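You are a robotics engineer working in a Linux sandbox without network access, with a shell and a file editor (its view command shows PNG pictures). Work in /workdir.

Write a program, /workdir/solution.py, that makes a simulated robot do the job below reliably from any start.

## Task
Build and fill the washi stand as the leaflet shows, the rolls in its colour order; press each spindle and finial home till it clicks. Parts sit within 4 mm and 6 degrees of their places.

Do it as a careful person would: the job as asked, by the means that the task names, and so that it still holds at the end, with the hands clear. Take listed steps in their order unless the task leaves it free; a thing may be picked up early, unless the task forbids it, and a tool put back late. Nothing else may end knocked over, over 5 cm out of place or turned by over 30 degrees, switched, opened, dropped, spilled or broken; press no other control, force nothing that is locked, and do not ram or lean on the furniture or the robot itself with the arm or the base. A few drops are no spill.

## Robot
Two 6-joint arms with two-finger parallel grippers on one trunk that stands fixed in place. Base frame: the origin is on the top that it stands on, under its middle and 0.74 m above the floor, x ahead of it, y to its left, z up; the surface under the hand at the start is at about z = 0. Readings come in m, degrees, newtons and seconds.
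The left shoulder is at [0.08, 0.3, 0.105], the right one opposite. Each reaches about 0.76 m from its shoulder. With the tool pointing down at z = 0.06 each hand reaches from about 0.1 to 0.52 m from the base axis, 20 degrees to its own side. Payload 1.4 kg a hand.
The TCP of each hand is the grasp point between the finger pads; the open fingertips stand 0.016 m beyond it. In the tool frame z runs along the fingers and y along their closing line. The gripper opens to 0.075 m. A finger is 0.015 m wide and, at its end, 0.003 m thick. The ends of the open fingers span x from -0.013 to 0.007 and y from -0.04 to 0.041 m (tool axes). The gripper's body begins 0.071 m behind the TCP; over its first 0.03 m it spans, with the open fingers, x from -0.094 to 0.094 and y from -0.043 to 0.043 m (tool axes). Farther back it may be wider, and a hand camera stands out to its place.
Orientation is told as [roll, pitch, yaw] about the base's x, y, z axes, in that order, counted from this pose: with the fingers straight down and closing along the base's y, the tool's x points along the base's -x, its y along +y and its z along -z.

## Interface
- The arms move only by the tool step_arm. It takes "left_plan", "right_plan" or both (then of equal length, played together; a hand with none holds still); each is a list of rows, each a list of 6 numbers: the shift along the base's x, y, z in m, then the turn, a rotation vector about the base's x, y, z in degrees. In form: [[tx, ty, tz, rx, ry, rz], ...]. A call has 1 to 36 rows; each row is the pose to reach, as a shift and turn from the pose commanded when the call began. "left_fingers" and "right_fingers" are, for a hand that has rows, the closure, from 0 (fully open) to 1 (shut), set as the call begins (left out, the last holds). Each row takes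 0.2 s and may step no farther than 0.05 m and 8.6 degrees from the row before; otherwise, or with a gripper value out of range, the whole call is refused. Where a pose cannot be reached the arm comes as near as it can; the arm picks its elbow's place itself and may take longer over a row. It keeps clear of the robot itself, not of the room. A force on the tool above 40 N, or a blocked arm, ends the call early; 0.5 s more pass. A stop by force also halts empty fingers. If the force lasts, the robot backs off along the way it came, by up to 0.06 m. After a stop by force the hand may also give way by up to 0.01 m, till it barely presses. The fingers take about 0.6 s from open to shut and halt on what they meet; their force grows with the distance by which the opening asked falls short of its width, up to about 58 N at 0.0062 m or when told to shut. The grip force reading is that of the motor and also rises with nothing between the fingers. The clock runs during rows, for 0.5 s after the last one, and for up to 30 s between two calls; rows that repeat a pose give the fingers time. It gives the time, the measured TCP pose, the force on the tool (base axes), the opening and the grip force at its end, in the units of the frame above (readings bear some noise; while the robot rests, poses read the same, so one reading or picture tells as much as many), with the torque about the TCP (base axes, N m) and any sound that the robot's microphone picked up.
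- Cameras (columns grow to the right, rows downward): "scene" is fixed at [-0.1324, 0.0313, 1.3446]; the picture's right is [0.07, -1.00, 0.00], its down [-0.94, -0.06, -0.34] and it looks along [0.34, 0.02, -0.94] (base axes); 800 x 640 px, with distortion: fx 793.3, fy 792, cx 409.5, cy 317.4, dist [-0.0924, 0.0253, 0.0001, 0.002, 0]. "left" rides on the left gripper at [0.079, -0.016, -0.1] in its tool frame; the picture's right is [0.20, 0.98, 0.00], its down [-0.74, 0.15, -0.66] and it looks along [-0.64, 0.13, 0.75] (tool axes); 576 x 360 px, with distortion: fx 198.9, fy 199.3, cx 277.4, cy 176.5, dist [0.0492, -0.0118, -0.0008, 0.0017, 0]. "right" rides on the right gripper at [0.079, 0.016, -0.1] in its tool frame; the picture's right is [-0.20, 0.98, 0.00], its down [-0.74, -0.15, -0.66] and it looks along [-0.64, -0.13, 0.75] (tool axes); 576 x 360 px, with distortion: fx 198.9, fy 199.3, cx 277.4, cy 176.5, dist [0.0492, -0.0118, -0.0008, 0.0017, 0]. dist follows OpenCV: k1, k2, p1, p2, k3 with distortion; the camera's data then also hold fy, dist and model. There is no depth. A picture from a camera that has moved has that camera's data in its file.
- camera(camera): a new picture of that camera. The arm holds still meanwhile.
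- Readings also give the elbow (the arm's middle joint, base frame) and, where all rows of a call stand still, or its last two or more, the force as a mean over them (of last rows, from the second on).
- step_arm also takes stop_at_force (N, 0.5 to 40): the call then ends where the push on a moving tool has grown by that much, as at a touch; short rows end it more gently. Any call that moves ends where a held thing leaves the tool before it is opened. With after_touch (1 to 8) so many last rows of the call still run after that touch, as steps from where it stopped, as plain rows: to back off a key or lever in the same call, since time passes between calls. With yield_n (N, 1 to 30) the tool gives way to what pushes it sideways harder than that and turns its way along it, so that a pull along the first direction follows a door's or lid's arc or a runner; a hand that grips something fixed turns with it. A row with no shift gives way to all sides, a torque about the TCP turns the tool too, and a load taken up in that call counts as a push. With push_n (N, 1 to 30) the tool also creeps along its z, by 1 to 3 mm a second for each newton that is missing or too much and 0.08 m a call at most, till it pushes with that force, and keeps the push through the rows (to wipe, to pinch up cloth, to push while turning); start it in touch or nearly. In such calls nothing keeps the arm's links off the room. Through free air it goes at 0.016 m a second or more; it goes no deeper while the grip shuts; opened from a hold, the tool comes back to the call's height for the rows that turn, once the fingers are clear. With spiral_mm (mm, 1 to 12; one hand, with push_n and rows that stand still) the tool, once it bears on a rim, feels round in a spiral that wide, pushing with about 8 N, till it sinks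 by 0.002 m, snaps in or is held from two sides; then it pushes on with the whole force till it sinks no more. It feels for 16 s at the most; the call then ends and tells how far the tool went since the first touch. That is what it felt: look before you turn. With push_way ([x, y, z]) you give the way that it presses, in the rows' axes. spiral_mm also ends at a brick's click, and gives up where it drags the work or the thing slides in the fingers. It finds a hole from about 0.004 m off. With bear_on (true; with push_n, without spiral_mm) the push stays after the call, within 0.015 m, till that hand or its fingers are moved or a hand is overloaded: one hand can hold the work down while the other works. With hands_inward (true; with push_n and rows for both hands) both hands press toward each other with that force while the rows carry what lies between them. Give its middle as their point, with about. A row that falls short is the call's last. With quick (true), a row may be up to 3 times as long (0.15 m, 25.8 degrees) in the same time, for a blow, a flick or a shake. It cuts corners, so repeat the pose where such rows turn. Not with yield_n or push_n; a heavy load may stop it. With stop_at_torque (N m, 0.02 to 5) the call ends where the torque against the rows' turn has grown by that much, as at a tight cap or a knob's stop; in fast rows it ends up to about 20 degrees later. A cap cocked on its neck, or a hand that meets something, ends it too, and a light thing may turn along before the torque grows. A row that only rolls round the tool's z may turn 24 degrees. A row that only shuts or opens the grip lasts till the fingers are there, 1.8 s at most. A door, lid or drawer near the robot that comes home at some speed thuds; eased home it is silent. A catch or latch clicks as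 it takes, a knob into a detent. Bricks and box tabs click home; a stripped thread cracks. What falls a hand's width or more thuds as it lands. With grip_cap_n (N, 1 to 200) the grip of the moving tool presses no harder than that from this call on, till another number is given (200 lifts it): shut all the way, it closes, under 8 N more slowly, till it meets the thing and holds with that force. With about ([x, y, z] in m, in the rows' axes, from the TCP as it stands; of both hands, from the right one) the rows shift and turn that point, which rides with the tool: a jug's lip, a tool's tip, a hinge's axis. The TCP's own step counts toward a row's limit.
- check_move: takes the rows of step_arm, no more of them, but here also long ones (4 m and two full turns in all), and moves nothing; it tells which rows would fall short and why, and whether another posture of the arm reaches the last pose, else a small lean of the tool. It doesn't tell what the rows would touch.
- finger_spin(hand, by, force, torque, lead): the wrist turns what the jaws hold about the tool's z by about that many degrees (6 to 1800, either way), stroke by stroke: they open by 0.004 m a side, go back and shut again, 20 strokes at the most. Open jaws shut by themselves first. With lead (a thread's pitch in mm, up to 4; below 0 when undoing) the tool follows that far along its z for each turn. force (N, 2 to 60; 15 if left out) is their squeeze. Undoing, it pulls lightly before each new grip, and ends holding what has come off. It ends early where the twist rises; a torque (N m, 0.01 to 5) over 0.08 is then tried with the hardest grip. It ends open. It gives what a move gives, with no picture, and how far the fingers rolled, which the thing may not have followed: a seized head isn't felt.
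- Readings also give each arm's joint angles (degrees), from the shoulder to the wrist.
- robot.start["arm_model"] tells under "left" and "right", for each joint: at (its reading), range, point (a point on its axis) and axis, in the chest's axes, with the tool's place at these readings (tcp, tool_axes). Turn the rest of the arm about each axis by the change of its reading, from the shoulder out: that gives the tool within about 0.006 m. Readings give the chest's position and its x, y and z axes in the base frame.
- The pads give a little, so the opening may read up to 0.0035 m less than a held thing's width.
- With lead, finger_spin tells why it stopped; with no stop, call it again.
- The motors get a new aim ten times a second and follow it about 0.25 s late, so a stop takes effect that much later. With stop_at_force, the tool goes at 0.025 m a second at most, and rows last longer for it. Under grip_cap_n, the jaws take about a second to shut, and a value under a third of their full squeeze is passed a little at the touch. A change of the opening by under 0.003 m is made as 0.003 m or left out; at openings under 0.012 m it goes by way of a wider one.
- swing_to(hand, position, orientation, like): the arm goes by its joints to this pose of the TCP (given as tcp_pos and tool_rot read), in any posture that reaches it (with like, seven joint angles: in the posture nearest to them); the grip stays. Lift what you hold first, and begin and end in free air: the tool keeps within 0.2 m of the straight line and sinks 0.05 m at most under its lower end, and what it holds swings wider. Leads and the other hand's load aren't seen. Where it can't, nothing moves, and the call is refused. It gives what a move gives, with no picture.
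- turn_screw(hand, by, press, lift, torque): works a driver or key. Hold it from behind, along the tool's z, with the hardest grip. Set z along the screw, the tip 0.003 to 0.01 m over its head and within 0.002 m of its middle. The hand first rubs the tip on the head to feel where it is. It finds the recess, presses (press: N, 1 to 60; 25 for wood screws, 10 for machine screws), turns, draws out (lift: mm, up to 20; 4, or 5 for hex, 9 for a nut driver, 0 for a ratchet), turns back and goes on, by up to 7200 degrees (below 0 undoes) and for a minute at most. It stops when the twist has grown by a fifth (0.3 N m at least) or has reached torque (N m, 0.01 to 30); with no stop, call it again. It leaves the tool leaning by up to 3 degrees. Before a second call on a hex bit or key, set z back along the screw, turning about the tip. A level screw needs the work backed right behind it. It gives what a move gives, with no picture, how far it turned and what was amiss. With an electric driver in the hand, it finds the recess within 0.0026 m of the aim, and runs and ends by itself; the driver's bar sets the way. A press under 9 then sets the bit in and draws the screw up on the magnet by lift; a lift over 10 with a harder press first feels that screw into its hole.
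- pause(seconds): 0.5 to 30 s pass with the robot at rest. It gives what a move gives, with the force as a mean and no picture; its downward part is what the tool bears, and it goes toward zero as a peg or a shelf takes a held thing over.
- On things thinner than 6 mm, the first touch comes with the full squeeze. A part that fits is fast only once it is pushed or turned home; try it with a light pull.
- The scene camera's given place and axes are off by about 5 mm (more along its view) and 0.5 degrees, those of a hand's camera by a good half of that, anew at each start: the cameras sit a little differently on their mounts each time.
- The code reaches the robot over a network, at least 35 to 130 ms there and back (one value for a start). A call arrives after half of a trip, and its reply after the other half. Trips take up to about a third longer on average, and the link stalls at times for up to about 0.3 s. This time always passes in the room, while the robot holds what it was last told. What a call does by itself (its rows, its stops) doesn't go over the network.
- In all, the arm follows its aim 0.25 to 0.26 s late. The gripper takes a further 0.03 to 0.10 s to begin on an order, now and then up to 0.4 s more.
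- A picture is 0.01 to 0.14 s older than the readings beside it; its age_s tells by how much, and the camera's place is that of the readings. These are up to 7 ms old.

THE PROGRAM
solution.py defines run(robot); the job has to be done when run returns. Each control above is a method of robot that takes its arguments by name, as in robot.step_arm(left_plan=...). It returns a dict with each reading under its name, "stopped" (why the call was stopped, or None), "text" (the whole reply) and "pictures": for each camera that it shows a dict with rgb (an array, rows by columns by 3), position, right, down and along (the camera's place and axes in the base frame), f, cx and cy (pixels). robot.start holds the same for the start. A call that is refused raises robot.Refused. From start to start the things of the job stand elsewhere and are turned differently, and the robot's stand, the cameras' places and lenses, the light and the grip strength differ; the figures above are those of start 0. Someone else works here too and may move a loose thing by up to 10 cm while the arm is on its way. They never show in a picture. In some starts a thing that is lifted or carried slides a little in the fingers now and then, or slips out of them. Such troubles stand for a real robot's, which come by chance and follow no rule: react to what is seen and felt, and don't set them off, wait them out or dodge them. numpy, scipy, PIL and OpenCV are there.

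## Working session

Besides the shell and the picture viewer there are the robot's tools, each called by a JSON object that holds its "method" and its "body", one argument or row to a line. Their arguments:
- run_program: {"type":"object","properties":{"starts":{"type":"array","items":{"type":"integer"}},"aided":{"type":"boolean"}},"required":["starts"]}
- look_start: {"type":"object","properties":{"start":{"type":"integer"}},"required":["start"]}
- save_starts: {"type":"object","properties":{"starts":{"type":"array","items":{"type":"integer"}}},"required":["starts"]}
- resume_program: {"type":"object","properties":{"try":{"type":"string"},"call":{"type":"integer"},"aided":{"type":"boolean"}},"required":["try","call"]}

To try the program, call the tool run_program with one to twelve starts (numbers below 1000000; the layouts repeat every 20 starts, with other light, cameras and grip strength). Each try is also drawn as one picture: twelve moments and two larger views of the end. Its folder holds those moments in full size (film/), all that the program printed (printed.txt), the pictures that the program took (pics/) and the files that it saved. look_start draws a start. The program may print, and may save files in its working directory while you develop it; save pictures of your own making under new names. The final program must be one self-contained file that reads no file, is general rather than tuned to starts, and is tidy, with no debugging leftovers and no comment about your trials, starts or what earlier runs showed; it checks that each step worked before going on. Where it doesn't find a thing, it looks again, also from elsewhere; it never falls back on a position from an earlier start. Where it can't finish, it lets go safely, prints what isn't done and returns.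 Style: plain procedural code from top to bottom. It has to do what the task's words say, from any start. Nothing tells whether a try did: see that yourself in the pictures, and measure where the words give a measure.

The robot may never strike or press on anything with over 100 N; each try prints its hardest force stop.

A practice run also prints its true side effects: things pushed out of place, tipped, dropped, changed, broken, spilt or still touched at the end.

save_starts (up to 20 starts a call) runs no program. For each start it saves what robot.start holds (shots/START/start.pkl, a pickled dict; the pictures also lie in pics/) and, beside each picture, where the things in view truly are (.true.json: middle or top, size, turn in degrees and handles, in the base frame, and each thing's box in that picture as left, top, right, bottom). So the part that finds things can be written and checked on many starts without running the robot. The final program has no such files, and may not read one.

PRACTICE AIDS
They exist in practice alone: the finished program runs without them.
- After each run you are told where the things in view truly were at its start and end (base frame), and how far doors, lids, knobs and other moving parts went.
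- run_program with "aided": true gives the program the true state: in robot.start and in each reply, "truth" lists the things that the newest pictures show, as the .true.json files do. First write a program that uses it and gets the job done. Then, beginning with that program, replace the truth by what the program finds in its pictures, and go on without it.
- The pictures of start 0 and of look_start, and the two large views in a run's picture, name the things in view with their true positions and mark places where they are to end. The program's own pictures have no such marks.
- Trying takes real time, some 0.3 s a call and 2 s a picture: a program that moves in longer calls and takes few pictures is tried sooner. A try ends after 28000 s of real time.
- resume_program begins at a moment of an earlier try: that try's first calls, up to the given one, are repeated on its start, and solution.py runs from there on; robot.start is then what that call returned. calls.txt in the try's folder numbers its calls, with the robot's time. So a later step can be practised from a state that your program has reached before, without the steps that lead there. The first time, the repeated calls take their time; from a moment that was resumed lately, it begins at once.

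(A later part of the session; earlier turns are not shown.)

```bash
cd /workdir; cat src/60_handling.py src/70_run.py
```

```text
# ---------------------------------------------------------------- looking for parts

def ready(robot, hand):
    """Get the other arm out of the way and, the first time, learn this arm's errors at the base."""
    park(robot, OTHER[hand])
    settled = 3 * arms[hand]['trued']
    for distance, swing in [(0.18, 0), (0.12, 0.7), (0.12, -0.7), (0.15, 0.3), (0.15, -0.3), (0.22, 0)]:
        tool = viewpoint(hand, seat_of('medium')[:3, 3], distance, swing) if settled < 3 else None
        if tool is not None:
            travel(robot, hand, tool)
            settled += look(robot, hand)['settled']
    if settled < 2:
        raise Failed(f'the {hand} camera does not make out the board')
    arms[hand]['trued'] = True


def look_at(robot, spot, distance, swing=0.0):
    """A view of a spot from the nearer hand that can get one, or None."""
    for hand in sorted(SIDE, key=lambda hand: -SIDE[hand] * spot[1]):
        tool = viewpoint(hand, spot, distance, swing)
        if tool is not None:
            ready(robot, hand)
            travel(robot, hand, tool, FULL_OPENING)
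            return look(robot, hand)
    return None


def overview(robot):
    """A view from the scene camera with both arms drawn in."""
    for hand in SIDE:
        park(robot, hand)
    return scene_view(robot.camera(camera='scene')['pictures']['scene'])


def missing_parts():
    return [name for name in loose_parts() if name not in world['parts']]


def search(robot, wanted):
    """Look for parts where they were last, from the scene camera, then all over with the hands."""
    middle = world['board'][:3, 3]
    lasts = [world['last seen'].pop(name) * [1, 1, 0] for name in wanted if name in world['last seen']]
    spots = [np.array([x, y, 0]) for y in middle[1] + np.array([0.36, 0.12, -0.12, -0.36])
             for x in (0.12, middle[0] - 0.03, middle[0] + 0.16)]
    for spot, swing in ([(spot, 0) for spot in lasts] + [(None, 0)]
                        + [(spot, swing) for swing in (0, 0.8, -0.8) for spot in spots]):
        if not set(wanted) & set(missing_parts()):
            break
        if spot is None:
            view, spot, reach = overview(robot), middle, 0.7
        else:
            view, reach = look_at(robot, spot, 0.17, swing), 0.2
        for odd in (False, True) if view else ():
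            names = [name for name in missing_parts() if name in world['handled'] or not odd]
            spot_parts(view, names, spot, reach, odd, world['mirages'])
    return not set(wanted) & set(missing_parts())


def check_on(view, name):
    """Review the surroundings of a part and tell whether it lies about where it was thought to."""
    before = middle_of(name, world['parts'][name])
    review(view, before, 0.15, name)
    if kind_of(name) == 'finial':
        twins = [twin for twin in FINIALS.values() if twin in loose_parts() and twin in world['parts']]
        twin = min(twins, default=name,
                   key=lambda twin: np.linalg.norm(middle_of(twin, world['parts'][twin]) - before))
        poses = {new: world['parts'].pop(old) for new, old in {name: twin, twin: name}.items()
                 if old in world['parts']}
        world['parts'].update(poses)
    if name not in world['parts']:
        world['mirages'].append((name, before))
    return name in world['parts'] and np.linalg.norm(middle_of(name, world['parts'][name]) - before) < 0.03


def is_in_place(view, name):
    """Whether the picture shows a part, by its outline and its colour, within 4 mm of its place."""
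    view, solids = seeking(view, name), table_solids(but=[name])
    found = fit_part(view, name, place_of(name)[0], spread_of([1.5, 1.5, 0.1], 1.2), solids)
    return (found['merit'] > 0.45 and np.linalg.norm(found['step'][3:]) < 0.004
            and colour_match(view, name, found['pose'], solids) > 0.35)


def is_on_stand(robot, name):
    """Look for a part in its place, from more than one side if need be, and note the outcome."""
    seat = place_of(name)[0]
    for swing in (0, 0.8, -0.8):
        view = look_at(robot, seat[:3, 3], 0.09, swing)
        if view and is_in_place(view, name):
            world['parts'][name] = place_of(name)[0]
            return True
    if name in world['parts'] and np.linalg.norm(world['parts'][name][:3, 3] - seat[:3, 3]) < 0.02:
        world['last seen'][name] = world['parts'].pop(name)[:3, 3]
    return False


# ---------------------------------------------------------------- taking and leaving

def close_on(robot, hand, name, tool, width):
    """From just above a part, go down round it and grip it."""
    settle(robot, hand, backed_off(tool, 0.018), 0.0015)
    glide(robot, hand, tool)
    if true_tool(hand)[2, 3] > tool[2, 3] + 0.006:
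        shift(robot, hand, 0.04)
        raise Failed('something is under the fingers')
    settle(robot, hand, tool, 0.0012, 3)
    set_fingers(robot, hand, 0, 18 if kind_of(name) == 'roll' else 200)
    world['handled'].add(name)
    if not -0.0045 < arms[hand]['opening'] - width < 0.003:
        set_fingers(robot, hand, width + WIDE)
        raise Failed('the fingers did not close on it')
    arms[hand].update(holds=(name, centred(inverse(true_tool(hand)) @ world['parts'][name])),
                      gripped=arms[hand]['opening'])


def locate(robot, name):
    """Find a part and make sure of it, and of what lies around it, from straight above."""
    for swing in (0, 0, 0.6, -0.6, 0.3, -0.3):
        if not search(robot, [name]):
            world['mirages'].clear()
            raise Failed('it is nowhere to be seen')
        view = look_at(robot, middle_of(name, world['parts'][name]), 0.1, swing)
        if view is None:
            world['mirages'].append((name, middle_of(name, world['parts'].pop(name))))
        elif check_on(view, name):
            return
    raise Failed('it could not be made out from close by')


def take(robot, name, aside=False):
    """Pick up a located part; give the hand, and the pose to leave it in unless it goes to its place."""
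    move = plan_move(name, world['hand'], aside)
    if move['merit'] < 0:
        raise Failed('no grip on it is within reach')
    hand = world['hand'] = move['hand']
    world['bad grips'].append((hand, move['tool']))
    ready(robot, hand)
    travel(robot, hand, backed_off(move['tool'], 0.045), move['opening'])
    view = look(robot, hand)
    found = fit_resting(seeking(view, name), name, world['parts'][name], table_solids(but=[name]))
    if found['score'] < 3 or np.linalg.norm(found['step'][3:]) > 0.008:
        check_on(view, name)
        raise Failed('it is not where it was')
    world['parts'][name] = found['pose']
    close_on(robot, hand, name, found['motion'] @ move['tool'], move['width'])
    world['bad grips'].pop()
    world['clicked'] = False
    glide(robot, hand, raised(true_tool(hand), HOVER))
    measure_hold(look(robot, hand), hand, 3)
    return hand, move['rest']


def measure_hold(view, hand, doubt=1):
    """Measure how the part sits between the fingers; tell how far it had shifted, or None if unseen."""
    name, held = arms[hand]['holds']
    view = seeking(dict(view, blockers=gripper_solids(view['tool'], arms[hand]['opening'])), name)
    best = None
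    for degrees, millimetres in [(doubt, 0.5 * doubt), (12, 5)]:
        spread = spread_of([0.6, degrees, 0.6], [millimetres, 0.5, millimetres], view['tool'][:3, :3])
        result = fit_part(view, name, view['tool'] @ held, spread, table_solids(), 0, place(view['tool'], PINCH))
        if best is None or result['merit'] > best['merit'] + 0.08:
            best = result
    if best['share'] < 0.4:
        return None
    arms[hand]['holds'] = name, inverse(view['tool']) @ best['pose']
    return np.linalg.norm(best['step'] * [0.03, 0.03, 0.03, 1, 1, 1])


def leaving_tool(hand, pose, rise):
    """The best tool pose that brings the part, as it is held now, to this pose, or None."""
    name, held = arms[hand]['holds']
    for higher in (0, 0.002, 0.005):
        grips = {'poses': inverse(held)[None], 'width': arms[hand]['gripped']}
        ways = best_turns(hand, name, raised(pose, higher), grips, (NARROW,), rise)
        if ways['merit'][0] > 0:
            return ways['tools'][0]
    return None


def let_go(robot, hand, pose, rise):
    name = arms[hand]['holds'][0]
    arms[hand]['holds'], world['parts'][name] = None, pose
    set_fingers(robot, hand, arms[hand]['gripped'] + NARROW + 0.002)
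    glide(robot, hand, backed_off(true_tool(hand), rise))


def put_down(robot, hand, wanted=None):
    """Lay the held part on open ground, in the wanted pose if that can be done."""
    name = arms[hand]['holds'][0]
    for pose in ([] if wanted is None else [wanted]) + free_poses(name):
        tool = leaving_tool(hand, pose, HOVER)
        if tool is None:
            continue
        travel(robot, hand, raised(tool, 0.04))
        view = look(robot, hand)
        measure_hold(view, hand)
        review(view, pose[:3, 3], 0.12)
        if distance_to(middle_of(name, pose), table_solids()[1:]) < 0.04:
            continue
        tool = tool_for(hand, pose, tool)
        settle(robot, hand, raised(tool, 0.008), 0.002)
        glide(robot, hand, tool)
        return let_go(robot, hand, pose, HOVER)
    put_down_anyhow(robot, hand)


def put_down_anyhow(robot, hand):
    """Let go of the held part just over open ground, however it sits in the fingers."""
    name, held = arms[hand]['holds']
    balls = hand_balls(hand, arms[hand]['opening'] + WIDE, arms[hand]['holds'])
    for pose in free_poses(name):
        tools = frame(pose[:3, 3]) @ TURNS @ frame(0 * UP, TOOL_DOWN)
        tools = raised(tools, ground(pose[:3, 3]) + 0.003 - place(tools[0], balls[:, :3])[:, 2].min())
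        gap = clearance(hand, tools, balls, table_solids() + room_solids(hand))
        room = joint_room(arm_joints(hand, tools)) * (gap > 0.001)
        if room.max() > 10:
            travel(robot, hand, raised(tools[room.argmax()], 0.03))
            settle(robot, hand, tools[room.argmax()], 0.002, 3)
            return let_go(robot, hand, true_tool(hand) @ held, HOVER)
    raise Failed('there is no place to lay it down')


# ---------------------------------------------------------------- putting on

def aim(robot, hand, offset, tool):
    """Look at the stand and at the held part, and bring the part to an offset from its place."""
    name = arms[hand]['holds'][0]
    for _ in range(4):
        before = world['base']
        view = look(robot, hand)
        stand, shifted = fit_stand(view, 0.3, 1), measure_hold(view, hand)
        if shifted is None or stand['merit'] < 0.25:
            raise Failed('it or the stand is not seen clearly')
        move_stand(stand['motion'])
        if shifted < 0.003 and np.abs(world['base'] - before).max() < 0.01:
            tool = tool_for(hand, frame(offset) @ place_of(name)[0], tool)
            settle(robot, hand, tool, 0.001 if kind_of(name) == 'roll' else 0.0006)
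            return tool
        tool = bring_over(robot, hand)
    raise Failed('it keeps shifting')


def bring_over(robot, hand):
    seat, rise = place_of(arms[hand]['holds'][0])
    tool = leaving_tool(hand, seat, rise + 0.015)
    if tool is None:
        raise Failed('it sits too badly in the fingers')
    tool = tool_for(hand, raised(seat, rise + 0.015), tool)
    travel(robot, hand, tool)
    return tool


def off_place(hand):
    """The offset of the held part from its place."""
    name, held = arms[hand]['holds']
    return (true_tool(hand) @ held - place_of(name)[0])[:3, 3]


def sink(robot, hand, height, force):
    """Lower the held part toward a height, free to give way sideways and with so much force at most."""
    name, held = arms[hand]['holds']
    start, joints, tool = arms[hand]['read'], arms[hand]['joints'], true_tool(hand)
    give = joint_torques(hand, start, (start @ held)[:3, 3]) / JOINT_STIFFNESS
    depth = off_place(hand)[2] - height
    path = joints_for(hand, raised(tool, -np.linspace(0, depth, int(abs(depth) / 0.006) + 2)[1:]))
    poses = arm_chain(hand, path[[*range(len(path)), -1]])[0]
    stopped, push = step(robot, hand, poses)['stopped'], 0
    while not stopped and push < force and off_place(hand)[2] > height + 0.002:
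        push, origin = push + 2, poses[-1]
        poses = arm_chain(hand, path[[-1, -1]] + push * give)[0]
        stopped = step(robot, hand, poses, origin)['stopped']
    return off_place(hand)[2] - height


def thread_roll(robot, hand):
    """Slide the held roll down its spindle and leave it there."""
    name = arms[hand]['holds'][0]
    tool, rise = bring_over(robot, hand), place_of(name)[1]
    for _ in range(3):
        tool = aim(robot, hand, rise * UP, tool)
        seat = place_of(name)[0]
        tips = place(tool_for(hand, seat, tool), hand_balls(hand, arms[hand]['opening'])[:, :3])[:, 2].min()
        if sink(robot, hand, rise - STUD - 0.008, 6) < 0.004:
            sink(robot, hand, 0.001 + max(BASE_TOP + 0.001 - tips, 0), 2)
            return let_go(robot, hand, seat, rise + 0.02)
        settle(robot, hand, tool_for(hand, raised(seat, rise + 0.008), tool), 0.003)
    raise Failed('it catches on the spindle')


def start_in(robot, hand):
    """Set the held spindle into its hole, or the held finial onto its stud, with light touches.

    Each touch is made where the hole most likely is after the misses so far.
    """
    tool, rise = bring_over(robot, hand), place_of(arms[hand]['holds'][0])[1]
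    tool, rim = aim(robot, hand, (rise + 0.008) * UP, tool), rise
    spots = np.mgrid[-10:11, -10:11, 0:1].reshape(3, -1).T * 0.0005
    odds = np.exp(-(spots**2).sum(1) / 0.0025**2 - (spots @ tool[:3, 1])**2 / 0.002**2)
    for _ in range(14):
        tool = aim(robot, hand, spots[odds.argmax()] + (rim + 0.003) * UP, tool)
        sink(robot, hand, rim - 0.005, 0)
        touch = off_place(hand)
        for radius in (0.003, 0.006):
            if off_place(hand)[2] > rise - 0.004:
                feel_round(robot, hand, radius)
        if off_place(hand)[2] < rise - 0.003 and sink(robot, hand, 0.002, 4) < 0.6 * rise - 0.002:
            return
        odds *= 1 - 0.9 * np.exp(-((spots - touch)[:, :2]**2).sum(1) / 0.0012**2)
        rim = np.clip(touch[2], rise - 0.002, rise + 0.004)
        shift(robot, hand, 0.011)
    raise Failed('it does not go in')


def feel_round(robot, hand, radius):
    """Move the hand's command once round a level circle."""
    angles = np.linspace(0, 2.2 * np.pi, 13)
    shifts = radius * np.column_stack([np.cos(angles), np.sin(angles), 0 * angles])
    step(robot, hand, frame(np.vstack([shifts, np.zeros((2, 3))])) @ arms[hand]['read'])


def wrist_lever(hand, tool, point):
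    return np.abs(joint_torques(hand, tool, point)[..., 3:]).max(-1)


def grip_to_press(robot, name):
    """Take hold of a part that sits loose in its place, in the way that loads a wrist least."""
    seat, grips, moves = place_of(name)[0], grip_sets(name)[0], []
    for hand, ways in ways_at(name, seat, grips).items():
        worth = np.minimum(ways['merit'], 0.7) - 8 * wrist_lever(hand, ways['tools'], seat[:3, 3])
        k = np.where(ways['merit'] > 0, worth, -9).argmax()
        if ways['merit'][k] > 0:
            moves.append((worth[k] + 0.15 * (hand == world['hand']), hand, ways['tools'][k], ways['opening'][k]))
    if not moves:
        raise Failed('no grip on it is within reach')
    _, hand, tool, opening = max(moves, key=lambda move: move[0])
    ready(robot, hand)
    travel(robot, hand, raised(tool, 0.045), opening)
    view = look(robot, hand)
    move_stand(fit_stand(view, 0.3, 1)['motion'])
    if not is_in_place(view, name):
        raise Failed('it has not stayed in its place')
    tool = place_of(name)[0] @ inverse(seat) @ tool
    close_on(robot, hand, name, raised(tool, 0.002), grips['width'])
    return hand


def press(robot, hand):
    """Press the held part straight down, harder and harder, till it clicks; then ease off."""
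    name, held = arms[hand]['holds']
    start, joints = arms[hand]['read'], arms[hand]['joints']
    give = joint_torques(hand, start, (start @ held)[:3, 3]) / JOINT_STIFFNESS
    sunk, origin = frame(-UP * np.clip(off_place(hand)[2], 0, 0.005)), start
    force = 0
    while not world['clicked'] and force < 36:
        force += 6
        poses = sunk @ arm_chain(hand, joints + np.outer([force - 3, force, force], give))[0]
        if step(robot, hand, poses, origin)['stopped']:
            return
        origin = poses[-1]
    step(robot, hand, sunk @ arm_chain(hand, joints + np.outer([*range(force - 6, -1, -6), 0], give))[0], origin)




# ---------------------------------------------------------------- the job

def press_home(robot, name, hand):
    """Press a part that sits in its place till it clicks, with a new grip where that is needed."""
    for again in range(3):
        if world['clicked']:
            break
        if name in held_parts() and (again or wrist_lever(hand, true_tool(hand), place_of(name)[0][:3, 3]) > 0.075):
            let_go(robot, hand, raised(place_of(name)[0], 0.002), 0.04)
        if name not in held_parts():
            hand = grip_to_press(robot, name)
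        press(robot, hand)
    if not world['clicked']:
        raise Failed('it does not click')
    if name in held_parts():
        let_go(robot, hand, place_of(name)[0], 0.045)
    return hand


def make_room(robot, name):
    """If a part can hardly be gripped, deal first with the neighbour that is most in the way."""
    pose = world['parts'][name]
    now = best_take(name, pose)
    gains = {}
    for other in loose_parts() if now < 0.25 else []:
        if other != name and other in world['parts'] and np.linalg.norm(world['parts'][other][:3, 3] - pose[:3, 3]) < 0.16:
            there = world['parts'].pop(other)
            gains[other] = best_take(name, pose) - max(now, 0)
            world['parts'][other] = there
    other = max(gains, key=gains.get, default=None)
    if other is None or gains[other] < 0.2:
        return False
    if name in SPINDLES and other == 'tall':
        add_part(robot, other)
    else:
        locate(robot, other)
        put_down(robot, *take(robot, other, aside=True))
    return True


def free_hands(robot):
    for hand in SIDE:
        if arms[hand]['holds']:
            put_down(robot, hand)


def add_part(robot, name):
    """Get one part to its place and see it there, trying again when something goes wrong."""
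    troubles, offered = [], False
    for _ in range(16):
        try:
            offered, hand = offered and name not in held_parts(), world['hand']
            free_hands(robot)
            offered = offered and is_on_stand(robot, name)
            if not offered:
                locate(robot, name)
                if (troubles or name in SPINDLES[:2]) and make_room(robot, name):
                    continue
                hand, rest = take(robot, name)
                if rest is not None:
                    put_down(robot, hand, rest)
                    continue
                offered = True
                (thread_roll if kind_of(name) == 'roll' else start_in)(robot, hand)
            if kind_of(name) != 'roll':
                hand = press_home(robot, name, hand)
            if not (is_in_place(look(robot, hand), name) or is_on_stand(robot, name)):
                raise Failed('it is not seen in its place')
            world['fitted'].append(name)
            world['clicked'] = False
            return
        except (Failed, robot.Refused) as why:
            print(f'{name}: {why}')
            troubles.append(str(why))
            if troubles.count(str(why)) > 4:
                break
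    raise Failed(f'{name} could not be put in its place')


def run(robot):
    take_readings(robot.start)
    for hand in SIDE:
        fit_mount(make_view(hand, robot.start['pictures'][hand]), hand)
    try:
        spot_parts(scene_view(robot.start['pictures']['scene']), PARTS, world['board'][:3, 3], 0.7)
        search(robot, PARTS)
    except (Failed, robot.Refused) as why:
        print(f'First survey: {why}')
    try:
        if 'scene camera' not in world:
            overview(robot)
        for name in PARTS:
            if name not in world['fitted']:
                add_part(robot, name)
        print('The stand is built and filled.')
    except (Failed, robot.Refused) as why:
        print(f'Stopped: {why}. Not done:', ', '.join(name for name in PARTS if name not in world['fitted']))
    for hand in SIDE:
        try:
            free_hands(robot)
            park(robot, hand)
        except (Failed, robot.Refused) as why:
            print(f'The {hand} arm could not be drawn in: {why}')
```

```bash
cd /workdir; cat src/20_edges.py src/35_finding.py
```

```text
# ---------------------------------------------------------------- outlines
# An outline is an array of rows: a point on an edge, the step to the next such point, and
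# the way into the wood.  The longer that last is, up to 1, the more the edge is sought as a
# border of wood rather than as any change of colour.

def line(start, end, wood=np.zeros(3)):
    start, end = np.asarray(start, float), np.asarray(end, float)
    count = max(int(np.linalg.norm(end - start) / 0.0015), 2)
    points = start + np.outer((np.arange(count) + 0.5) / count, end - start)
    return np.stack(np.broadcast_arrays(points, (end - start) / count, wood), 1)


def circle(centre, radius):
    count = max(int(radius * 5000), 16)
    angle = np.arange(count) * 2 * np.pi / count
    out = radius * np.column_stack([np.cos(angle), np.sin(angle), 0 * angle])
    return np.stack([out + centre, np.cross(UP, out) * 2 * np.pi / count, 0 * out], 1)


def rectangle(half, height, wood_inside=0):
    corners = np.array([(1, 1, 1), (-1, 1, 1), (-1, -1, 1), (1, -1, 1)]) * [*half, height]
    return np.vstack([line(a, b, wood_inside * np.cross(UP, unit(b - a)))
                      for a, b in zip(corners, np.roll(corners, -1, 0))])


def carried(pose, outline):
    return outline @ pose[:3, :3].T + np.outer([1, 0, 0], pose[:3, 3])


def part_outline(name, pose, eye, wood=0.0):
    """A part's rims and flanks as seen from the eye; of a finial, or as a border of wood, its silhouette."""
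    eye = place(inverse(pose), eye)
    toward = unit(eye * [1, 1, 0])
    edges, rim = [], None
    for z0, z1, r0, r1 in SECTIONS[kind_of(name)]:
        pieces = [circle(z * UP, r) for z, r in [(z0, r0), (z1, r1)] if (z, r) != rim]
        rim = z1, r1
        graze = (r0 + (r1 - r0) * (eye[2] - z0) / (z1 - z0)) / (np.hypot(*eye[:2]) + 1e-9)
        for side in (1, -1) if abs(graze) < 1 else ():
            out = graze * toward + side * np.sqrt(1 - graze**2) * np.cross(UP, toward)
            pieces.append(line(r0 * out + z0 * UP, r1 * out + z1 * UP))
        edges.append(np.vstack(pieces))
        edges[-1][:, 2] = wood * unit(UP * (z0 + z1) / 2 - edges[-1][:, 0])
    edges = np.vstack(edges)
    if kind_of(name) == 'roll':
        return carried(pose, np.vstack([edges, circle(UP * np.sign(eye[2]) * ROLL_H / 2, ROLL_BORE)]))
    if name in SPINDLES and not wood:
        return carried(pose, edges)
    behind = edges[:, 0] + 0.1 * unit(edges[:, 0] - eye)
    return carried(pose, edges[~hidden(behind, eye, part_solids(name, np.eye(4)), -0.0003)])


def board_outline(board):
    mat = rectangle(np.subtract(BOARD_HALF, MAT_RIM), MAT_TOP, -1)
    rack = np.vstack([rectangle(RACK_HALF, height, 1) for height in (MAT_TOP + 0.001, RACK_TOP)])
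    return carried(board, np.vstack([mat, carried(frame([RACK_AHEAD, 0, 0]), rack)]))


def base_outline(base):
    holes = [circle([0, HOLE_AT[size], BASE_TOP], TENON_R[size] + 0.0002) for size in SPINDLES]
    return carried(base, np.vstack([rectangle(BASE_HALF, BASE_TOP)] + holes))


# ---------------------------------------------------------------- pictures

def slopes_of(image):
    return cv2.Sobel(image, -1, 1, 0) / 8, cv2.Sobel(image, -1, 0, 1) / 8


def with_wood(view, wood):
    """The view with this map of where the wood is."""
    rise = np.dstack(slopes_of(wood))
    rise /= np.maximum(np.linalg.norm(rise, axis=-1, keepdims=True), 0.04)
    return dict(view, wood=wood, grain=np.dstack([view['grain'][..., :2], rise]))


def make_view(name, picture):
    """A picture with its camera's pose, smoothed colours and the direction of its edges."""
    left, _, right = np.linalg.svd(np.column_stack(
        [picture['right'], picture['down'], picture['along']]))
    image = cv2.GaussianBlur(picture['rgb'].astype(np.float32), (0, 0), 0.6)
    du, dv = slopes_of(image)
    uu, uv, vv = (du * du).sum(-1), (du * dv).sum(-1), (dv * dv).sum(-1)
    level = np.linalg.norm(image, axis=-1) + 60
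    weight = np.minimum(np.sqrt(uu + vv) / level / 0.05, 1) / (uu + vv + 1e-6)
    view = {'name': name, 'camera': frame(picture['position'], left @ right), 'image': image,
            'grain': np.dstack([(uu - vv) * weight, 2 * uv * weight]), 'blockers': [],
            'focal': np.array([picture['f'], picture.get('fy', picture['f'])]),
            'centre': np.array([picture['cx'], picture['cy']]),
            'lens': np.array(picture.get('dist', np.zeros(5)), float)}
    return with_wood(view, image @ np.float32([1, 0.2, -1.2]) / level)


def project(view, points):
    local = (points - view['camera'][:3, 3]) @ view['camera'][:3, :3]
    x, y = np.moveaxis(local[..., :2] / np.maximum(local[..., 2:], 1e-3), -1, 0)
    k1, k2, p1, p2, k3 = view['lens']
    r2 = np.minimum(x * x + y * y, 3.2)
    gain = 1 + k1 * r2 + k2 * r2**2 + k3 * r2**3
    bent = np.stack([x * gain + 2 * p1 * x * y + p2 * (r2 + 2 * x * x),
                     y * gain + 2 * p2 * x * y + p1 * (r2 + 2 * y * y)], -1)
    return bent * view['focal'] + view['centre']


def point_at(view, pixel, height):
    """Where the ray through a pixel meets a level plane."""
    flat = (np.asarray(pixel, float) - view['centre']) / view['focal']
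    straight = cv2.undistortPoints(flat.reshape(1, 1, 2), np.eye(3), view['lens']).ravel()
    ray, eye = view['camera'][:3, :3] @ np.r_[straight, 1], view['camera'][:3, 3]
    return eye + ray * (height - eye[2]) / min(ray[2], -1e-3)


def in_picture(view, points):
    pixels, (height, width) = project(view, points), view['image'].shape[:2]
    ahead = (points - view['camera'][:3, 3]) @ view['camera'][:3, 2] > 0.02
    return ahead & (pixels > 3).all(-1) & (pixels < (width - 4, height - 4)).all(-1)


def sample(image, pixels):
    """The image's values at a table of pixel positions."""
    pixels = pixels.astype(np.float32)
    return cv2.remap(image, pixels[..., 0], pixels[..., 1], cv2.INTER_LINEAR,
                     borderMode=cv2.BORDER_REPLICATE)


def visible_edges(view, outline, solids):
    """The stretches of an outline that can be seen, thinned to a point every few pixels."""
    outline = outline[in_picture(view, outline[:, 0])]
    pixels = project(view, outline[:, 0])
    length = np.linalg.norm(project(view, outline[:, 0] + outline[:, 1]) - pixels, axis=1)
    outline = outline[np.diff(np.floor(np.cumsum(np.minimum(length / 2.5, 1))), prepend=0) > 0]
    eye = view['camera'][:3, 3]
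    return outline[~hidden(outline[:, 0], eye, solids, -0.0002)
                   & ~hidden(outline[:, 0], eye, view['blockers'], 0.0015)]


def as_seen(view, edges):
    """Pixels and normals of edge points, and on which side of each the wood is, if any."""
    pixels = project(view, edges[:, 0])
    normals = unit(project(view, edges[:, 0] + 0.1 * edges[:, 1]) - pixels)[:, ::-1] * [-1, 1]
    into_wood = project(view, edges[:, 0] + 0.001 * edges[:, 2]) - pixels
    return pixels, normals, np.sign((into_wood * normals).sum(1)) * np.linalg.norm(edges[:, 2], axis=1)


def grain_wanted(normals, wood):
    """What the picture's grain should be at edge points."""
    doubled = np.column_stack([normals[:, 0]**2 - normals[:, 1]**2, 2 * normals.prod(1)])
    return np.hstack([doubled * (1 - np.abs(wood))[:, None], normals * wood[:, None]]).astype(np.float32)


def pixel_slopes(view, points, pivot):
    """How the points' pixels follow a nudge about the pivot."""
    motions = [np.cross(axis, points - pivot) for axis in np.eye(3)] + list(np.eye(3))
    return np.stack([project(view, points + 1e-5 * motion) - project(view, points)
                     for motion in motions], -1) / 1e-5


def edge_offsets(view, pixels, normals, wood, reach):
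    """How far along each normal the picture has an edge, and how plain that edge is."""
    steps = np.arange(-reach - 1, reach + 1.01, 0.5)
    across = pixels[:, None] + steps[:, None] * normals[:, None]
    along = normals[:, None, ::-1] * [1, -1]
    colours, woods = (sum(sample(view[layer], across + k * along) for k in (-1, 0, 1)) / 3
                      for layer in ('image', 'wood'))
    change = np.linalg.norm(colours[:, 2:] - colours[:, :-2], axis=-1)
    change /= np.linalg.norm(colours, axis=-1).mean(1, keepdims=True) + 60
    change = (1 - np.abs(wood))[:, None] * change + wood[:, None] * (woods[:, 2:] - woods[:, :-2])
    inner = change[:, 1:-1]
    peaks = (inner >= change[:, :-2]) & (inner >= change[:, 2:])
    merit = peaks * np.minimum(inner, 0.12) * np.exp(-(steps[2:-2] / (0.85 * reach))**2)
    best, rows = merit.argmax(1), np.arange(len(pixels))
    before, top, after = (change[rows, best + k] for k in range(3))
    between = 0.25 * np.clip((before - after) / np.minimum(before - 2 * top + after, -1e-9), -1, 1)
    return steps[best + 2] + between, np.clip((top * peaks.any(1) - 0.015) / 0.04, 0, 1)


def rough_fit(view, edges, pivot, spread):
    """Search the nudges within the spread for the one that lays most edges on the picture's."""
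    edges = edges[::len(edges) // 300 + 1]
    pixels, normals, wood = as_seen(view, edges)
    wanted = grain_wanted(normals, wood).ravel() / len(edges)
    slopes = pixel_slopes(view, edges[:, 0], pivot) @ np.linalg.cholesky(spread)
    span = np.sqrt((slopes**2).sum((1, 2)).mean())
    chance = np.random.default_rng(0)
    tries = np.vstack([np.zeros(6), 1.2 * chance.normal(size=(int(min(100 * span**1.5, 8000)), 6))])
    for stage in range(int(np.clip(span, 4, 9))):
        blur = np.clip(span * 0.25 * 0.7**stage, 0.7, 4)
        grain = cv2.GaussianBlur(view['grain'], (0, 0), blur) * np.hypot(1, 0.6 * blur)
        moved = pixels + (tries @ slopes.reshape(-1, 6).T).reshape(len(tries), -1, 2)
        merit = sample(grain, moved).reshape(len(tries), -1) @ wanted - 0.002 * (tries**2).sum(1)
        best = tries[np.argsort(-merit)[:20]]
        # New tries scatter least in the directions that shift the picture most.
        stiffness = np.einsum('nik,nil->kl', slopes, slopes) / len(edges) / blur**2 + 3 * np.eye(6)
        scatter = chance.multivariate_normal(np.zeros(6), np.linalg.inv(stiffness), 600)
        tries = np.vstack([best, np.repeat(best, 30, 0) + scatter * chance.random((600, 1))])
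    return np.linalg.cholesky(spread) @ best[0]


def fit(view, edges_after, pivot, spread):
    """Nudge a model, within a spread (a covariance), till its edges lie on the picture's.

    edges_after(motion) gives the model's visible edges after a motion.  The result has that
    motion, its step, what the picture tells about the step (an information matrix), the
    number of edge points and the share of them that the picture bears out.
    """
    step, edges = np.zeros(6), edges_after(np.eye(4))
    result = {'motion': np.eye(4), 'step': step, 'told': np.zeros((6, 6)), 'count': 0, 'share': 0, 'merit': 0}
    if len(edges) < 12:
        return result
    step = rough_fit(view, edges, pivot, spread)
    for reach in (2.5, 1.5):
        start = nudge(step, pivot)
        edges = edges_after(start)
        if len(edges) < 12:
            return result
        edges = carried(inverse(start), edges)
        for _ in range(4):
            moved = carried(nudge(step, pivot), edges)
            pixels, normals, wood = as_seen(view, moved)
            offsets, plain = edge_offsets(view, pixels, normals, wood, reach)
            weights = plain / (1 + (offsets / (0.45 * reach))**2)**2
            rows = np.einsum('nik,ni->nk', pixel_slopes(view, moved[:, 0], pivot + step[3:]), normals)
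            told = rows.T @ (weights[:, None] * rows)
            step = np.linalg.solve(told + np.linalg.inv(spread),
                                   told @ step + rows.T @ (weights * offsets))
    return {'motion': nudge(step, pivot), 'step': step, 'told': told, 'count': len(edges),
            'share': np.mean((plain > 0.3) & (np.abs(offsets) < 0.8)),
            'merit': (sample(view['grain'], pixels[None])[0] * grain_wanted(normals, wood)).sum(1).mean()}


def spread_of(degrees, millimetres, axes=np.eye(3)):
    """A covariance of turns and shifts about and along the given axes."""
    spread = np.zeros((6, 6))
    spread[:3, :3] = axes @ np.diag(np.radians(np.broadcast_to(degrees, 3))**2) @ axes.T
    spread[3:, 3:] = axes @ np.diag((np.broadcast_to(millimetres, 3) / 1000)**2) @ axes.T
    return spread


def middle_of(name, pose):
    sections = SECTIONS[kind_of(name)]
    return place(pose, UP * (sections[0][0] + sections[-1][1]) / 2)


def fit_part(view, name, pose, spread, solids, wood=0.0, pivot=None):
    """Fit one part among other solids; the result also has its pose."""
    def edges_after(motion):
        outline = part_outline(name, motion @ pose, view['camera'][:3, 3], wood)
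        return visible_edges(view, outline, part_solids(name, motion @ pose) + solids)
    result = fit(view, edges_after, middle_of(name, pose) if pivot is None else pivot, spread)
    return dict(result, pose=result['motion'] @ pose)


# ---------------------------------------------------------------- finding things

# Each material against the grey mat: log red/green, log blue/green, and how dark and how
# bright it may be beside its surroundings.
COLOURS = {'pink': (0.34, 0.16, 0.55, 2.0), 'red': (0.8, -0.06, 0.4, 1.2),
           'orange': (0.45, -0.7, 0.45, 1.3), 'yellow': (0.1, -0.9, 0.55, 1.7),
           'green': (-0.42, -0.58, 0.3, 1.3), 'teal': (-0.82, 0.05, 0.3, 1.3),
           'blue': (-0.25, 0.58, 0.3, 1.3), 'purple': (0.34, 0.43, 0.3, 1.2),
           'black': (0.08, -0.1, 0.0, 0.42), 'white': (-0.02, 0.02, 1.3, 9.0),
           'finial': (0.25, -0.19, 0.25, 0.7), 'spindle': (0.22, -0.28, 0.45, 1.6)}
GRID = 0.002


def ground(points):
    """The height of the table, the mat, the rack or the base under points."""
    height = np.zeros(np.shape(points)[:-1])
    for pose, half, top in [(world['board'], BOARD_HALF, MAT_TOP), (world['base'], BASE_HALF, BASE_TOP),
                            (world['board'] @ frame([RACK_AHEAD, 0, 0]), RACK_HALF, RACK_TOP)]:
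        inside = (np.abs(place(inverse(pose), points)[..., :2]) < half).all(-1)
        height = np.where(inside, top, height)
    return height


def add_colours(view):
    """Give a view its colours against the mat's grey and its brightness against the surroundings."""
    spots = np.mgrid[-0.145:0.145:25j, -0.325:0.325:50j, 0.008:0.008:1j].reshape(3, -1).T
    spots = place(world['board'], spots)
    spots = spots[in_picture(view, spots) & ~hidden(spots, view['camera'][:3, 3],
                                                    view['blockers'] + table_solids()[1:], 0.004)]
    if len(spots) > 30:
        grey = np.median(sample(view['image'], project(view, spots)[None])[0], 0)
        world['grey'][view['name']] = grey / grey.mean()
    image = view['image'] / world['grey'].get(view['name'], world['grey']['scene'])
    image = np.where(view['image'].min(-1, keepdims=True) > 205, image.mean(-1, keepdims=True), image)
    logs, level = np.log(image + 15), image.mean(-1)
    floor = 0.35 * np.percentile(level, 65)
    around = np.exp(cv2.GaussianBlur(np.log(np.maximum(level, floor)), (0, 0), 25))
    view['colours'] = np.dstack([logs[..., 0] - logs[..., 1], logs[..., 2] - logs[..., 1],
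                                 level / around, 0.035 + 2.5 / (level + 15)]).astype(np.float32)
    return view


def seeking(view, name):
    """The view with a map of how much it looks like a part's material, from 0 to 1."""
    material = 'spindle' if name in SPINDLES else name.split()[0]
    if material not in view:
        *hue, darkest, brightest = np.float32(COLOURS[material])
        colours = view['colours']
        depth = np.clip(colours[..., :2] @ hue / np.dot(hue, hue), 0.65, 1.7)
        off_hue = np.linalg.norm(colours[..., :2] - depth[..., None] * hue, axis=-1)
        off_hue /= colours[..., 3] + 0.1 * depth * np.linalg.norm(hue)
        off_level = (colours[..., 2] - np.clip(colours[..., 2], darkest, brightest)) / 0.1
        view[material] = np.exp(-(off_hue**2 + off_level**2) / 2)
        if name in SPINDLES:                    # beech is redder than the table, unless overexposed
            redness = cv2.GaussianBlur(colours[..., 0] + 0.5 * colours[..., 1], (0, 0), 0.8)
            view[material] *= np.clip(np.maximum(redness / 0.04, (view['image'][..., 0] - 235) / 15), 0, 1)
    return dict(with_wood(view, 0.2 * view[material]), alike=view[material])


def part_surface(name):
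    """Points on a part where it has its own colour, and the normals there."""
    rings = []
    for z0, z1, r0, r1 in SECTIONS[kind_of(name)]:
        for share in np.linspace(0, 1, int((z1 - z0 + 0.003) / 0.005) + 2)[1:-1]:
            rings.append((z0 + share * (z1 - z0), r0 + share * (r1 - r0), z1 - z0, r0 - r1))
    if kind_of(name) == 'roll':
        rings += [(side * ROLL_H / 2, r, 0, side) for side in (1, -1) for r in (0.0178, 0.0188, 0.0198)]
    elif kind_of(name) == 'finial':
        rings += [(FINIAL_H, 0.004, 0, 1), (0, 0.012, 0, -1)]
    else:
        rings += [(BODY[name], 0.0075, 0, 1), (0, 0.0105, 0, -1)]
    points = [circle(z * UP, radius)[::3, 0] for z, radius, _, _ in rings]
    normals = [unit(out * unit(ring * [1, 1, 0]) + up * UP) for ring, (_, _, out, up) in zip(points, rings)]
    return np.vstack(points), np.vstack(normals)


def colour_match(view, name, pose, solids):
    """How well the visible surface of a part in this pose has the part's colour."""
    points, normals = part_surface(name)
    points, eye = place(pose, points), view['camera'][:3, 3]
    facing = (normals @ pose[:3, :3].T * unit(eye - points)).sum(1) > 0.3
    points = points[facing & in_picture(view, points)]
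    points = points[~hidden(points, eye, part_solids(name, pose) + solids, -0.0003)
                    & ~hidden(points, eye, view['blockers'], 0.002)]
    return sample(view['alike'], project(view, points[None])).mean() if len(points) > 8 else 0.0


def resting_poses(name, odd):
    """How a part can rest with its middle over the origin: as it usually does, or otherwise."""
    sections = SECTIONS[kind_of(name)]
    low, high, radius = sections[0][0], sections[-1][1], width_of(name) / 2
    centred = frame(-UP * (low + high) / 2)
    standing = [frame(UP * (high - low) / 2, spin(0, flip)) @ centred for flip in (0, np.pi)]
    lying = [frame(UP * radius, spin(2, heading) @ spin(1, np.pi / 2)) @ centred
             for heading in np.radians(np.arange(0, 360, 15))]
    if name in SPINDLES:
        return standing if odd else lying
    if kind_of(name) == 'roll':
        return lying[:12] if odd else standing[:1]
    return standing[1:] + lying[::2] if odd else standing[:1]


def seeds(view, name, centre, reach, solids, odd):
    """Poses around a centre where a part's footprint covers its colour best."""
    points, normals = part_surface(name)
    poses = resting_poses(name, odd)
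    low = np.maximum(centre[:2] - reach, [-0.04, world['board'][1, 3] - 0.56]) - 0.04
    high = np.minimum(centre[:2] + reach, world['board'][:2, 3] + [0.34, 0.56]) + 0.04
    grid = np.moveaxis(np.mgrid[low[0]:high[0]:GRID, low[1]:high[1]:GRID, 0:1][..., 0], 0, -1)
    grid[..., 2] = ground(grid)
    height = np.mean([place(pose, points)[normals @ pose[2, :3] > 0.4, 2].mean() for pose in poses])
    tops = grid + height * UP
    alike = sample(view['alike'], project(view, tops)) * in_picture(view, tops)
    lit = alike > 0.05
    alike[lit] *= ~hidden(tops[lit], view['camera'][:3, 3], view['blockers'] + solids, 0.001)
    responses = []
    for pose in poses:
        cells = np.round(place(pose, points)[normals @ pose[2, :3] > 0.4, :2] / GRID).astype(int) + 35
        footprint = np.zeros((71, 71), np.float32)
        np.add.at(footprint, tuple(cells.T), 1 / len(cells))
        responses.append(cv2.filter2D(alike, -1, cv2.GaussianBlur(footprint, (0, 0), 0.8)
                                      - 0.8 * cv2.GaussianBlur(footprint, (0, 0), 7)))
    best = np.max(responses, 0) * (np.linalg.norm(grid[..., :2] - centre[:2], axis=-1) < reach)
    peaks = np.argwhere((best == cv2.dilate(best, np.ones((11, 11)))) & (best > max(0.08, 0.5 * best.max())))
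    peaks = sorted(map(tuple, peaks), key=lambda peak: -best[peak])[:6]
    order = [np.argsort([-response[peak] for response in responses]) for peak in peaks]
    return [frame(grid[peak]) @ poses[k] for peak, ranks in zip(peaks, order)
            for k in ranks[:6 if odd else 1]]


def turned_over(name, pose):
    """The pose with a part's ends swapped and its thick middle left in place."""
    middle = BODY[name] / 2 if name in SPINDLES else 0
    return pose @ frame(UP * middle, spin(0, np.pi)) @ frame(-UP * middle)


def on_a_step(name, pose):
    """The pose itself or, across a step in the ground, lying level on it and leaning on it."""
    foot = middle_of(name, pose) * [1, 1, 0]
    rim = circle(0 * UP, width_of(name) / 2)[:, 0]
    heights, under = ground(foot + rim), ground(foot)
    if np.ptp(heights) == 0 or name in SPINDLES or pose[2, 2] < 0.9:
        return [pose]
    uphill = unit((heights - heights.mean()) @ rim)
    slope = min(np.ptp(heights) / (np.ptp((rim @ uphill)[heights < heights.max()]) + 1e-6), 0.4)
    leaning = nudge(np.r_[np.cross(uphill, UP) * np.arcsin(slope), UP * slope * (rim @ uphill).max()],
                    foot + heights.min() * UP)
    return [raised(pose, heights.max() - under), raised(pose, heights.min() - under),
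            leaning @ raised(pose, heights.min() - under)]


def fit_resting(view, name, pose, solids):
    """Fit a part that rests near this pose; the result's score tells how surely it is there."""
    tilt, height = (4, 1.2) if 0.9 < pose[2, 2] < 0.999 else (0.7, 0.5)
    wood = 0.5 if kind_of(name) == 'finial' or (name in SPINDLES and pose[2, 2] < 0.9) else 0
    result = fit_part(view, name, pose, spread_of([tilt, tilt, 8], [4, 4, height]), solids, wood)
    colour = colour_match(view, name, result['pose'], solids)
    points = part_surface(name)[0]
    points = place(result['pose'], points[np.hypot(*points.T[:2]) > 0.01])
    points = np.vstack([points, middle_of(name, result['pose'])])
    sure = (result['merit'] > 0.4 and colour > 0.35 and result['merit'] + colour > 1.05
            and distance_to(points, solids).min() > -0.004)
    usual = 1 if points[:, 2].min() < RACK_TOP - 0.003 or name == 'tall' else 0.8
    return dict(result, colour=colour,
                score=sure * usual * (result['merit'] - 0.3) * colour * result['count'])


def find_part(view, name, centre, reach, odd, mirages):
    """The best fit of a part within reach of a centre, away from its mirages."""
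    view, solids = seeking(view, name), table_solids(but=[name])
    poses = seeds(view, name, centre, reach, solids, odd)
    if name in SPINDLES:
        holes = [world['board'] @ frame([RACK_AHEAD, y, RACK_TOP])
                 for y in ([-0.075, 0, 0.075] if odd else [0] if name == 'tall' else [])]
        poses += [turned_over(name, pose) for pose in poses if not odd]
        poses += [hole for hole in holes if np.linalg.norm(hole[:2, 3] - centre[:2]) < reach]
    for other, spot in mirages:
        if other.split()[0] == name.split()[0]:
            poses = [pose for pose in poses if np.linalg.norm(middle_of(name, pose) - spot) > 0.02]
    fits = [fit_resting(view, name, start, solids) for pose in poses for start in on_a_step(name, pose)]
    return max(fits, key=lambda result: result['score'], default={'score': 0})


def in_plain_view(view, name, pose):
    points = place(pose, part_surface(name)[0])
    return np.mean(in_picture(view, points) & ~hidden(points, view['camera'][:3, 3],
                                                      view['blockers'] + table_solids(but=[name])[1:], 0.002)) > 0.7


def spot_parts(view, names, centre, reach, odd=False, mirages=()):
    """Search a picture for parts and note those that it shows, the surest first."""
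    fits = {name: find_part(view, name, centre, reach, odd, mirages) for name in names}
    found = []
    while fits:
        name = max(fits, key=lambda name: fits[name]['score'])
        best = fits.pop(name)
        if best['score'] < 5:
            break
        world['parts'][name] = best['pose']
        found.append(name)
        for other, result in fits.items():
            if result['score'] and np.linalg.norm(middle_of(other, result['pose'])
                                                  - middle_of(name, best['pose'])) < 0.08:
                fits[other] = find_part(view, other, centre, reach, odd, mirages)
    return found


def review(view, centre, reach, looked_for=None):
    """Bring what is known of the loose parts around a centre up to date."""
    near = {name: world['parts'].pop(name) for name in loose_parts() if name in world['parts']
            and np.linalg.norm((middle_of(name, world['parts'][name]) - centre)[:2]) < reach - 0.01}
    names = [name for name in loose_parts() if name not in world['parts'] or name in SPINDLES]
    spot_parts(view, names, centre, reach)
    for name, pose in near.items():
        middle = middle_of(name, pose)
        if distance_to(middle, table_solids()[3:]) < 0.004:
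            continue
        for twin in FINIALS.values() if kind_of(name) == 'finial' else [name]:
            if twin in world['parts'] or twin not in names:
                continue
            if name != looked_for and not in_plain_view(view, twin, pose):
                world['parts'][twin] = pose
            else:
                spot_parts(view, [twin], middle, 0.03, odd=True)
            break


def sweep(view, outline, around, reach, degrees, grid):
    """The level pose, of a grid of them around one, in which an outline lies best on the picture."""
    outline = outline[::len(outline) // 150 + 1]
    grain = cv2.GaussianBlur(view['grain'], (0, 0), 3)
    offsets = np.arange(-reach, reach, grid)
    best, found = -1e9, around
    for yaw in np.radians(np.arange(-degrees, degrees + 1, 3)):
        for ahead in offsets:
            pose = frame([ahead, 0, 0]) @ around @ frame(0 * UP, spin(2, yaw))
            edges = carried(pose, outline)
            points = edges[:, 0] + np.outer(offsets, [0, 1, 0])[:, None]
            seen = sample(grain, project(view, points)) * in_picture(view, points)[..., None]
            merit = seen.reshape(len(offsets), -1) @ grain_wanted(*as_seen(view, edges)[1:]).ravel()
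            if merit.max() > best:
                best, found = merit.max(), frame([0, offsets[merit.argmax()], 0]) @ pose
    return found


def fit_level(view, edges, pivot, degrees, millimetres):
    """Fit edges that can only slide and turn on the table."""
    return fit(view, lambda motion: carried(motion, edges), pivot,
               spread_of([0.001, 0.001, degrees], [millimetres, millimetres, 0.001]))


def find_board(view):
    """Place the board and the base by the scene camera's picture, and true up that camera."""
    board = sweep(view, board_outline(np.eye(4)), frame([0.35, 0, 0]), 0.25, 12, 0.01)
    world['board'], world['base'] = board, board @ frame([BASE_AHEAD, 0, 0])
    edges = visible_edges(view, np.vstack([board_outline(board), base_outline(world['base'])]),
                          table_solids())
    motion = fit_level(view, edges, board[:3, 3], 2, 8)['motion']
    world['board'], world['base'] = motion @ world['board'], motion @ world['base']
    edges = carried(motion, edges)
    full = fit(view, lambda motion: carried(motion, edges), board[:3, 3], spread_of(0.5, [3, 3, 10]))
    view['camera'] = world['scene camera'] = inverse(full['motion']) @ view['camera']
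    return full['share'] > 0.5


def stand_outline(eye):
    """The edges of the base and of the spindles that are home in it."""
    return np.vstack([base_outline(world['base'])] + [part_outline(size, world['parts'][size], eye)
                                                      for size in SPINDLES if size in world['fitted']])


def fit_stand(view, degrees, millimetres):
    edges = visible_edges(view, stand_outline(view['camera'][:3, 3]), table_solids())
    return fit_level(view, edges, world['base'][:3, 3], degrees, millimetres)


def move_stand(motion):
    world['base'] = motion @ world['base']
    for name in world['fitted']:
        world['parts'][name] = motion @ world['parts'][name]


def follow_stand(view):
    """If the stand is not where it was, find where the picture shows it; tell whether it had moved."""
    here = fit_stand(view, 0.5, 1.5)
    if here['count'] < 80 or here['merit'] > 0.35:
        return False
    motion = sweep(view, base_outline(np.eye(4)), world['base'], 0.12, 45, 0.005) @ inverse(world['base'])
    move_stand(motion)
    there = fit_stand(view, 2, 4)
    moved = there['count'] > 80 and there['merit'] > max(here['merit'] + 0.2, 0.45)
    move_stand(there['motion'] if moved else inverse(motion))
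    return moved


def look(robot, hand):
    """A picture from a hand's camera, with that camera's true pose."""
    view = make_view(hand, robot.camera(camera=hand)['pictures'][hand])
    note_pose(hand, view['camera'] @ inverse(arms[hand]['given']))
    settle_view(view, hand)
    if arms[hand]['trued'] and follow_stand(view):
        settle_view(view, hand)
    return add_colours(view)


def scene_view(picture):
    view = make_view('scene', picture)
    view['blockers'] = arm_solids('left') + arm_solids('right')
    if 'scene camera' in world:
        view['camera'] = world['scene camera']
        follow_stand(view)
    elif not find_board(view):
        del world['scene camera']
        raise Failed('the board is not seen')
    view['blockers'] += furniture()
    return add_colours(view)
```

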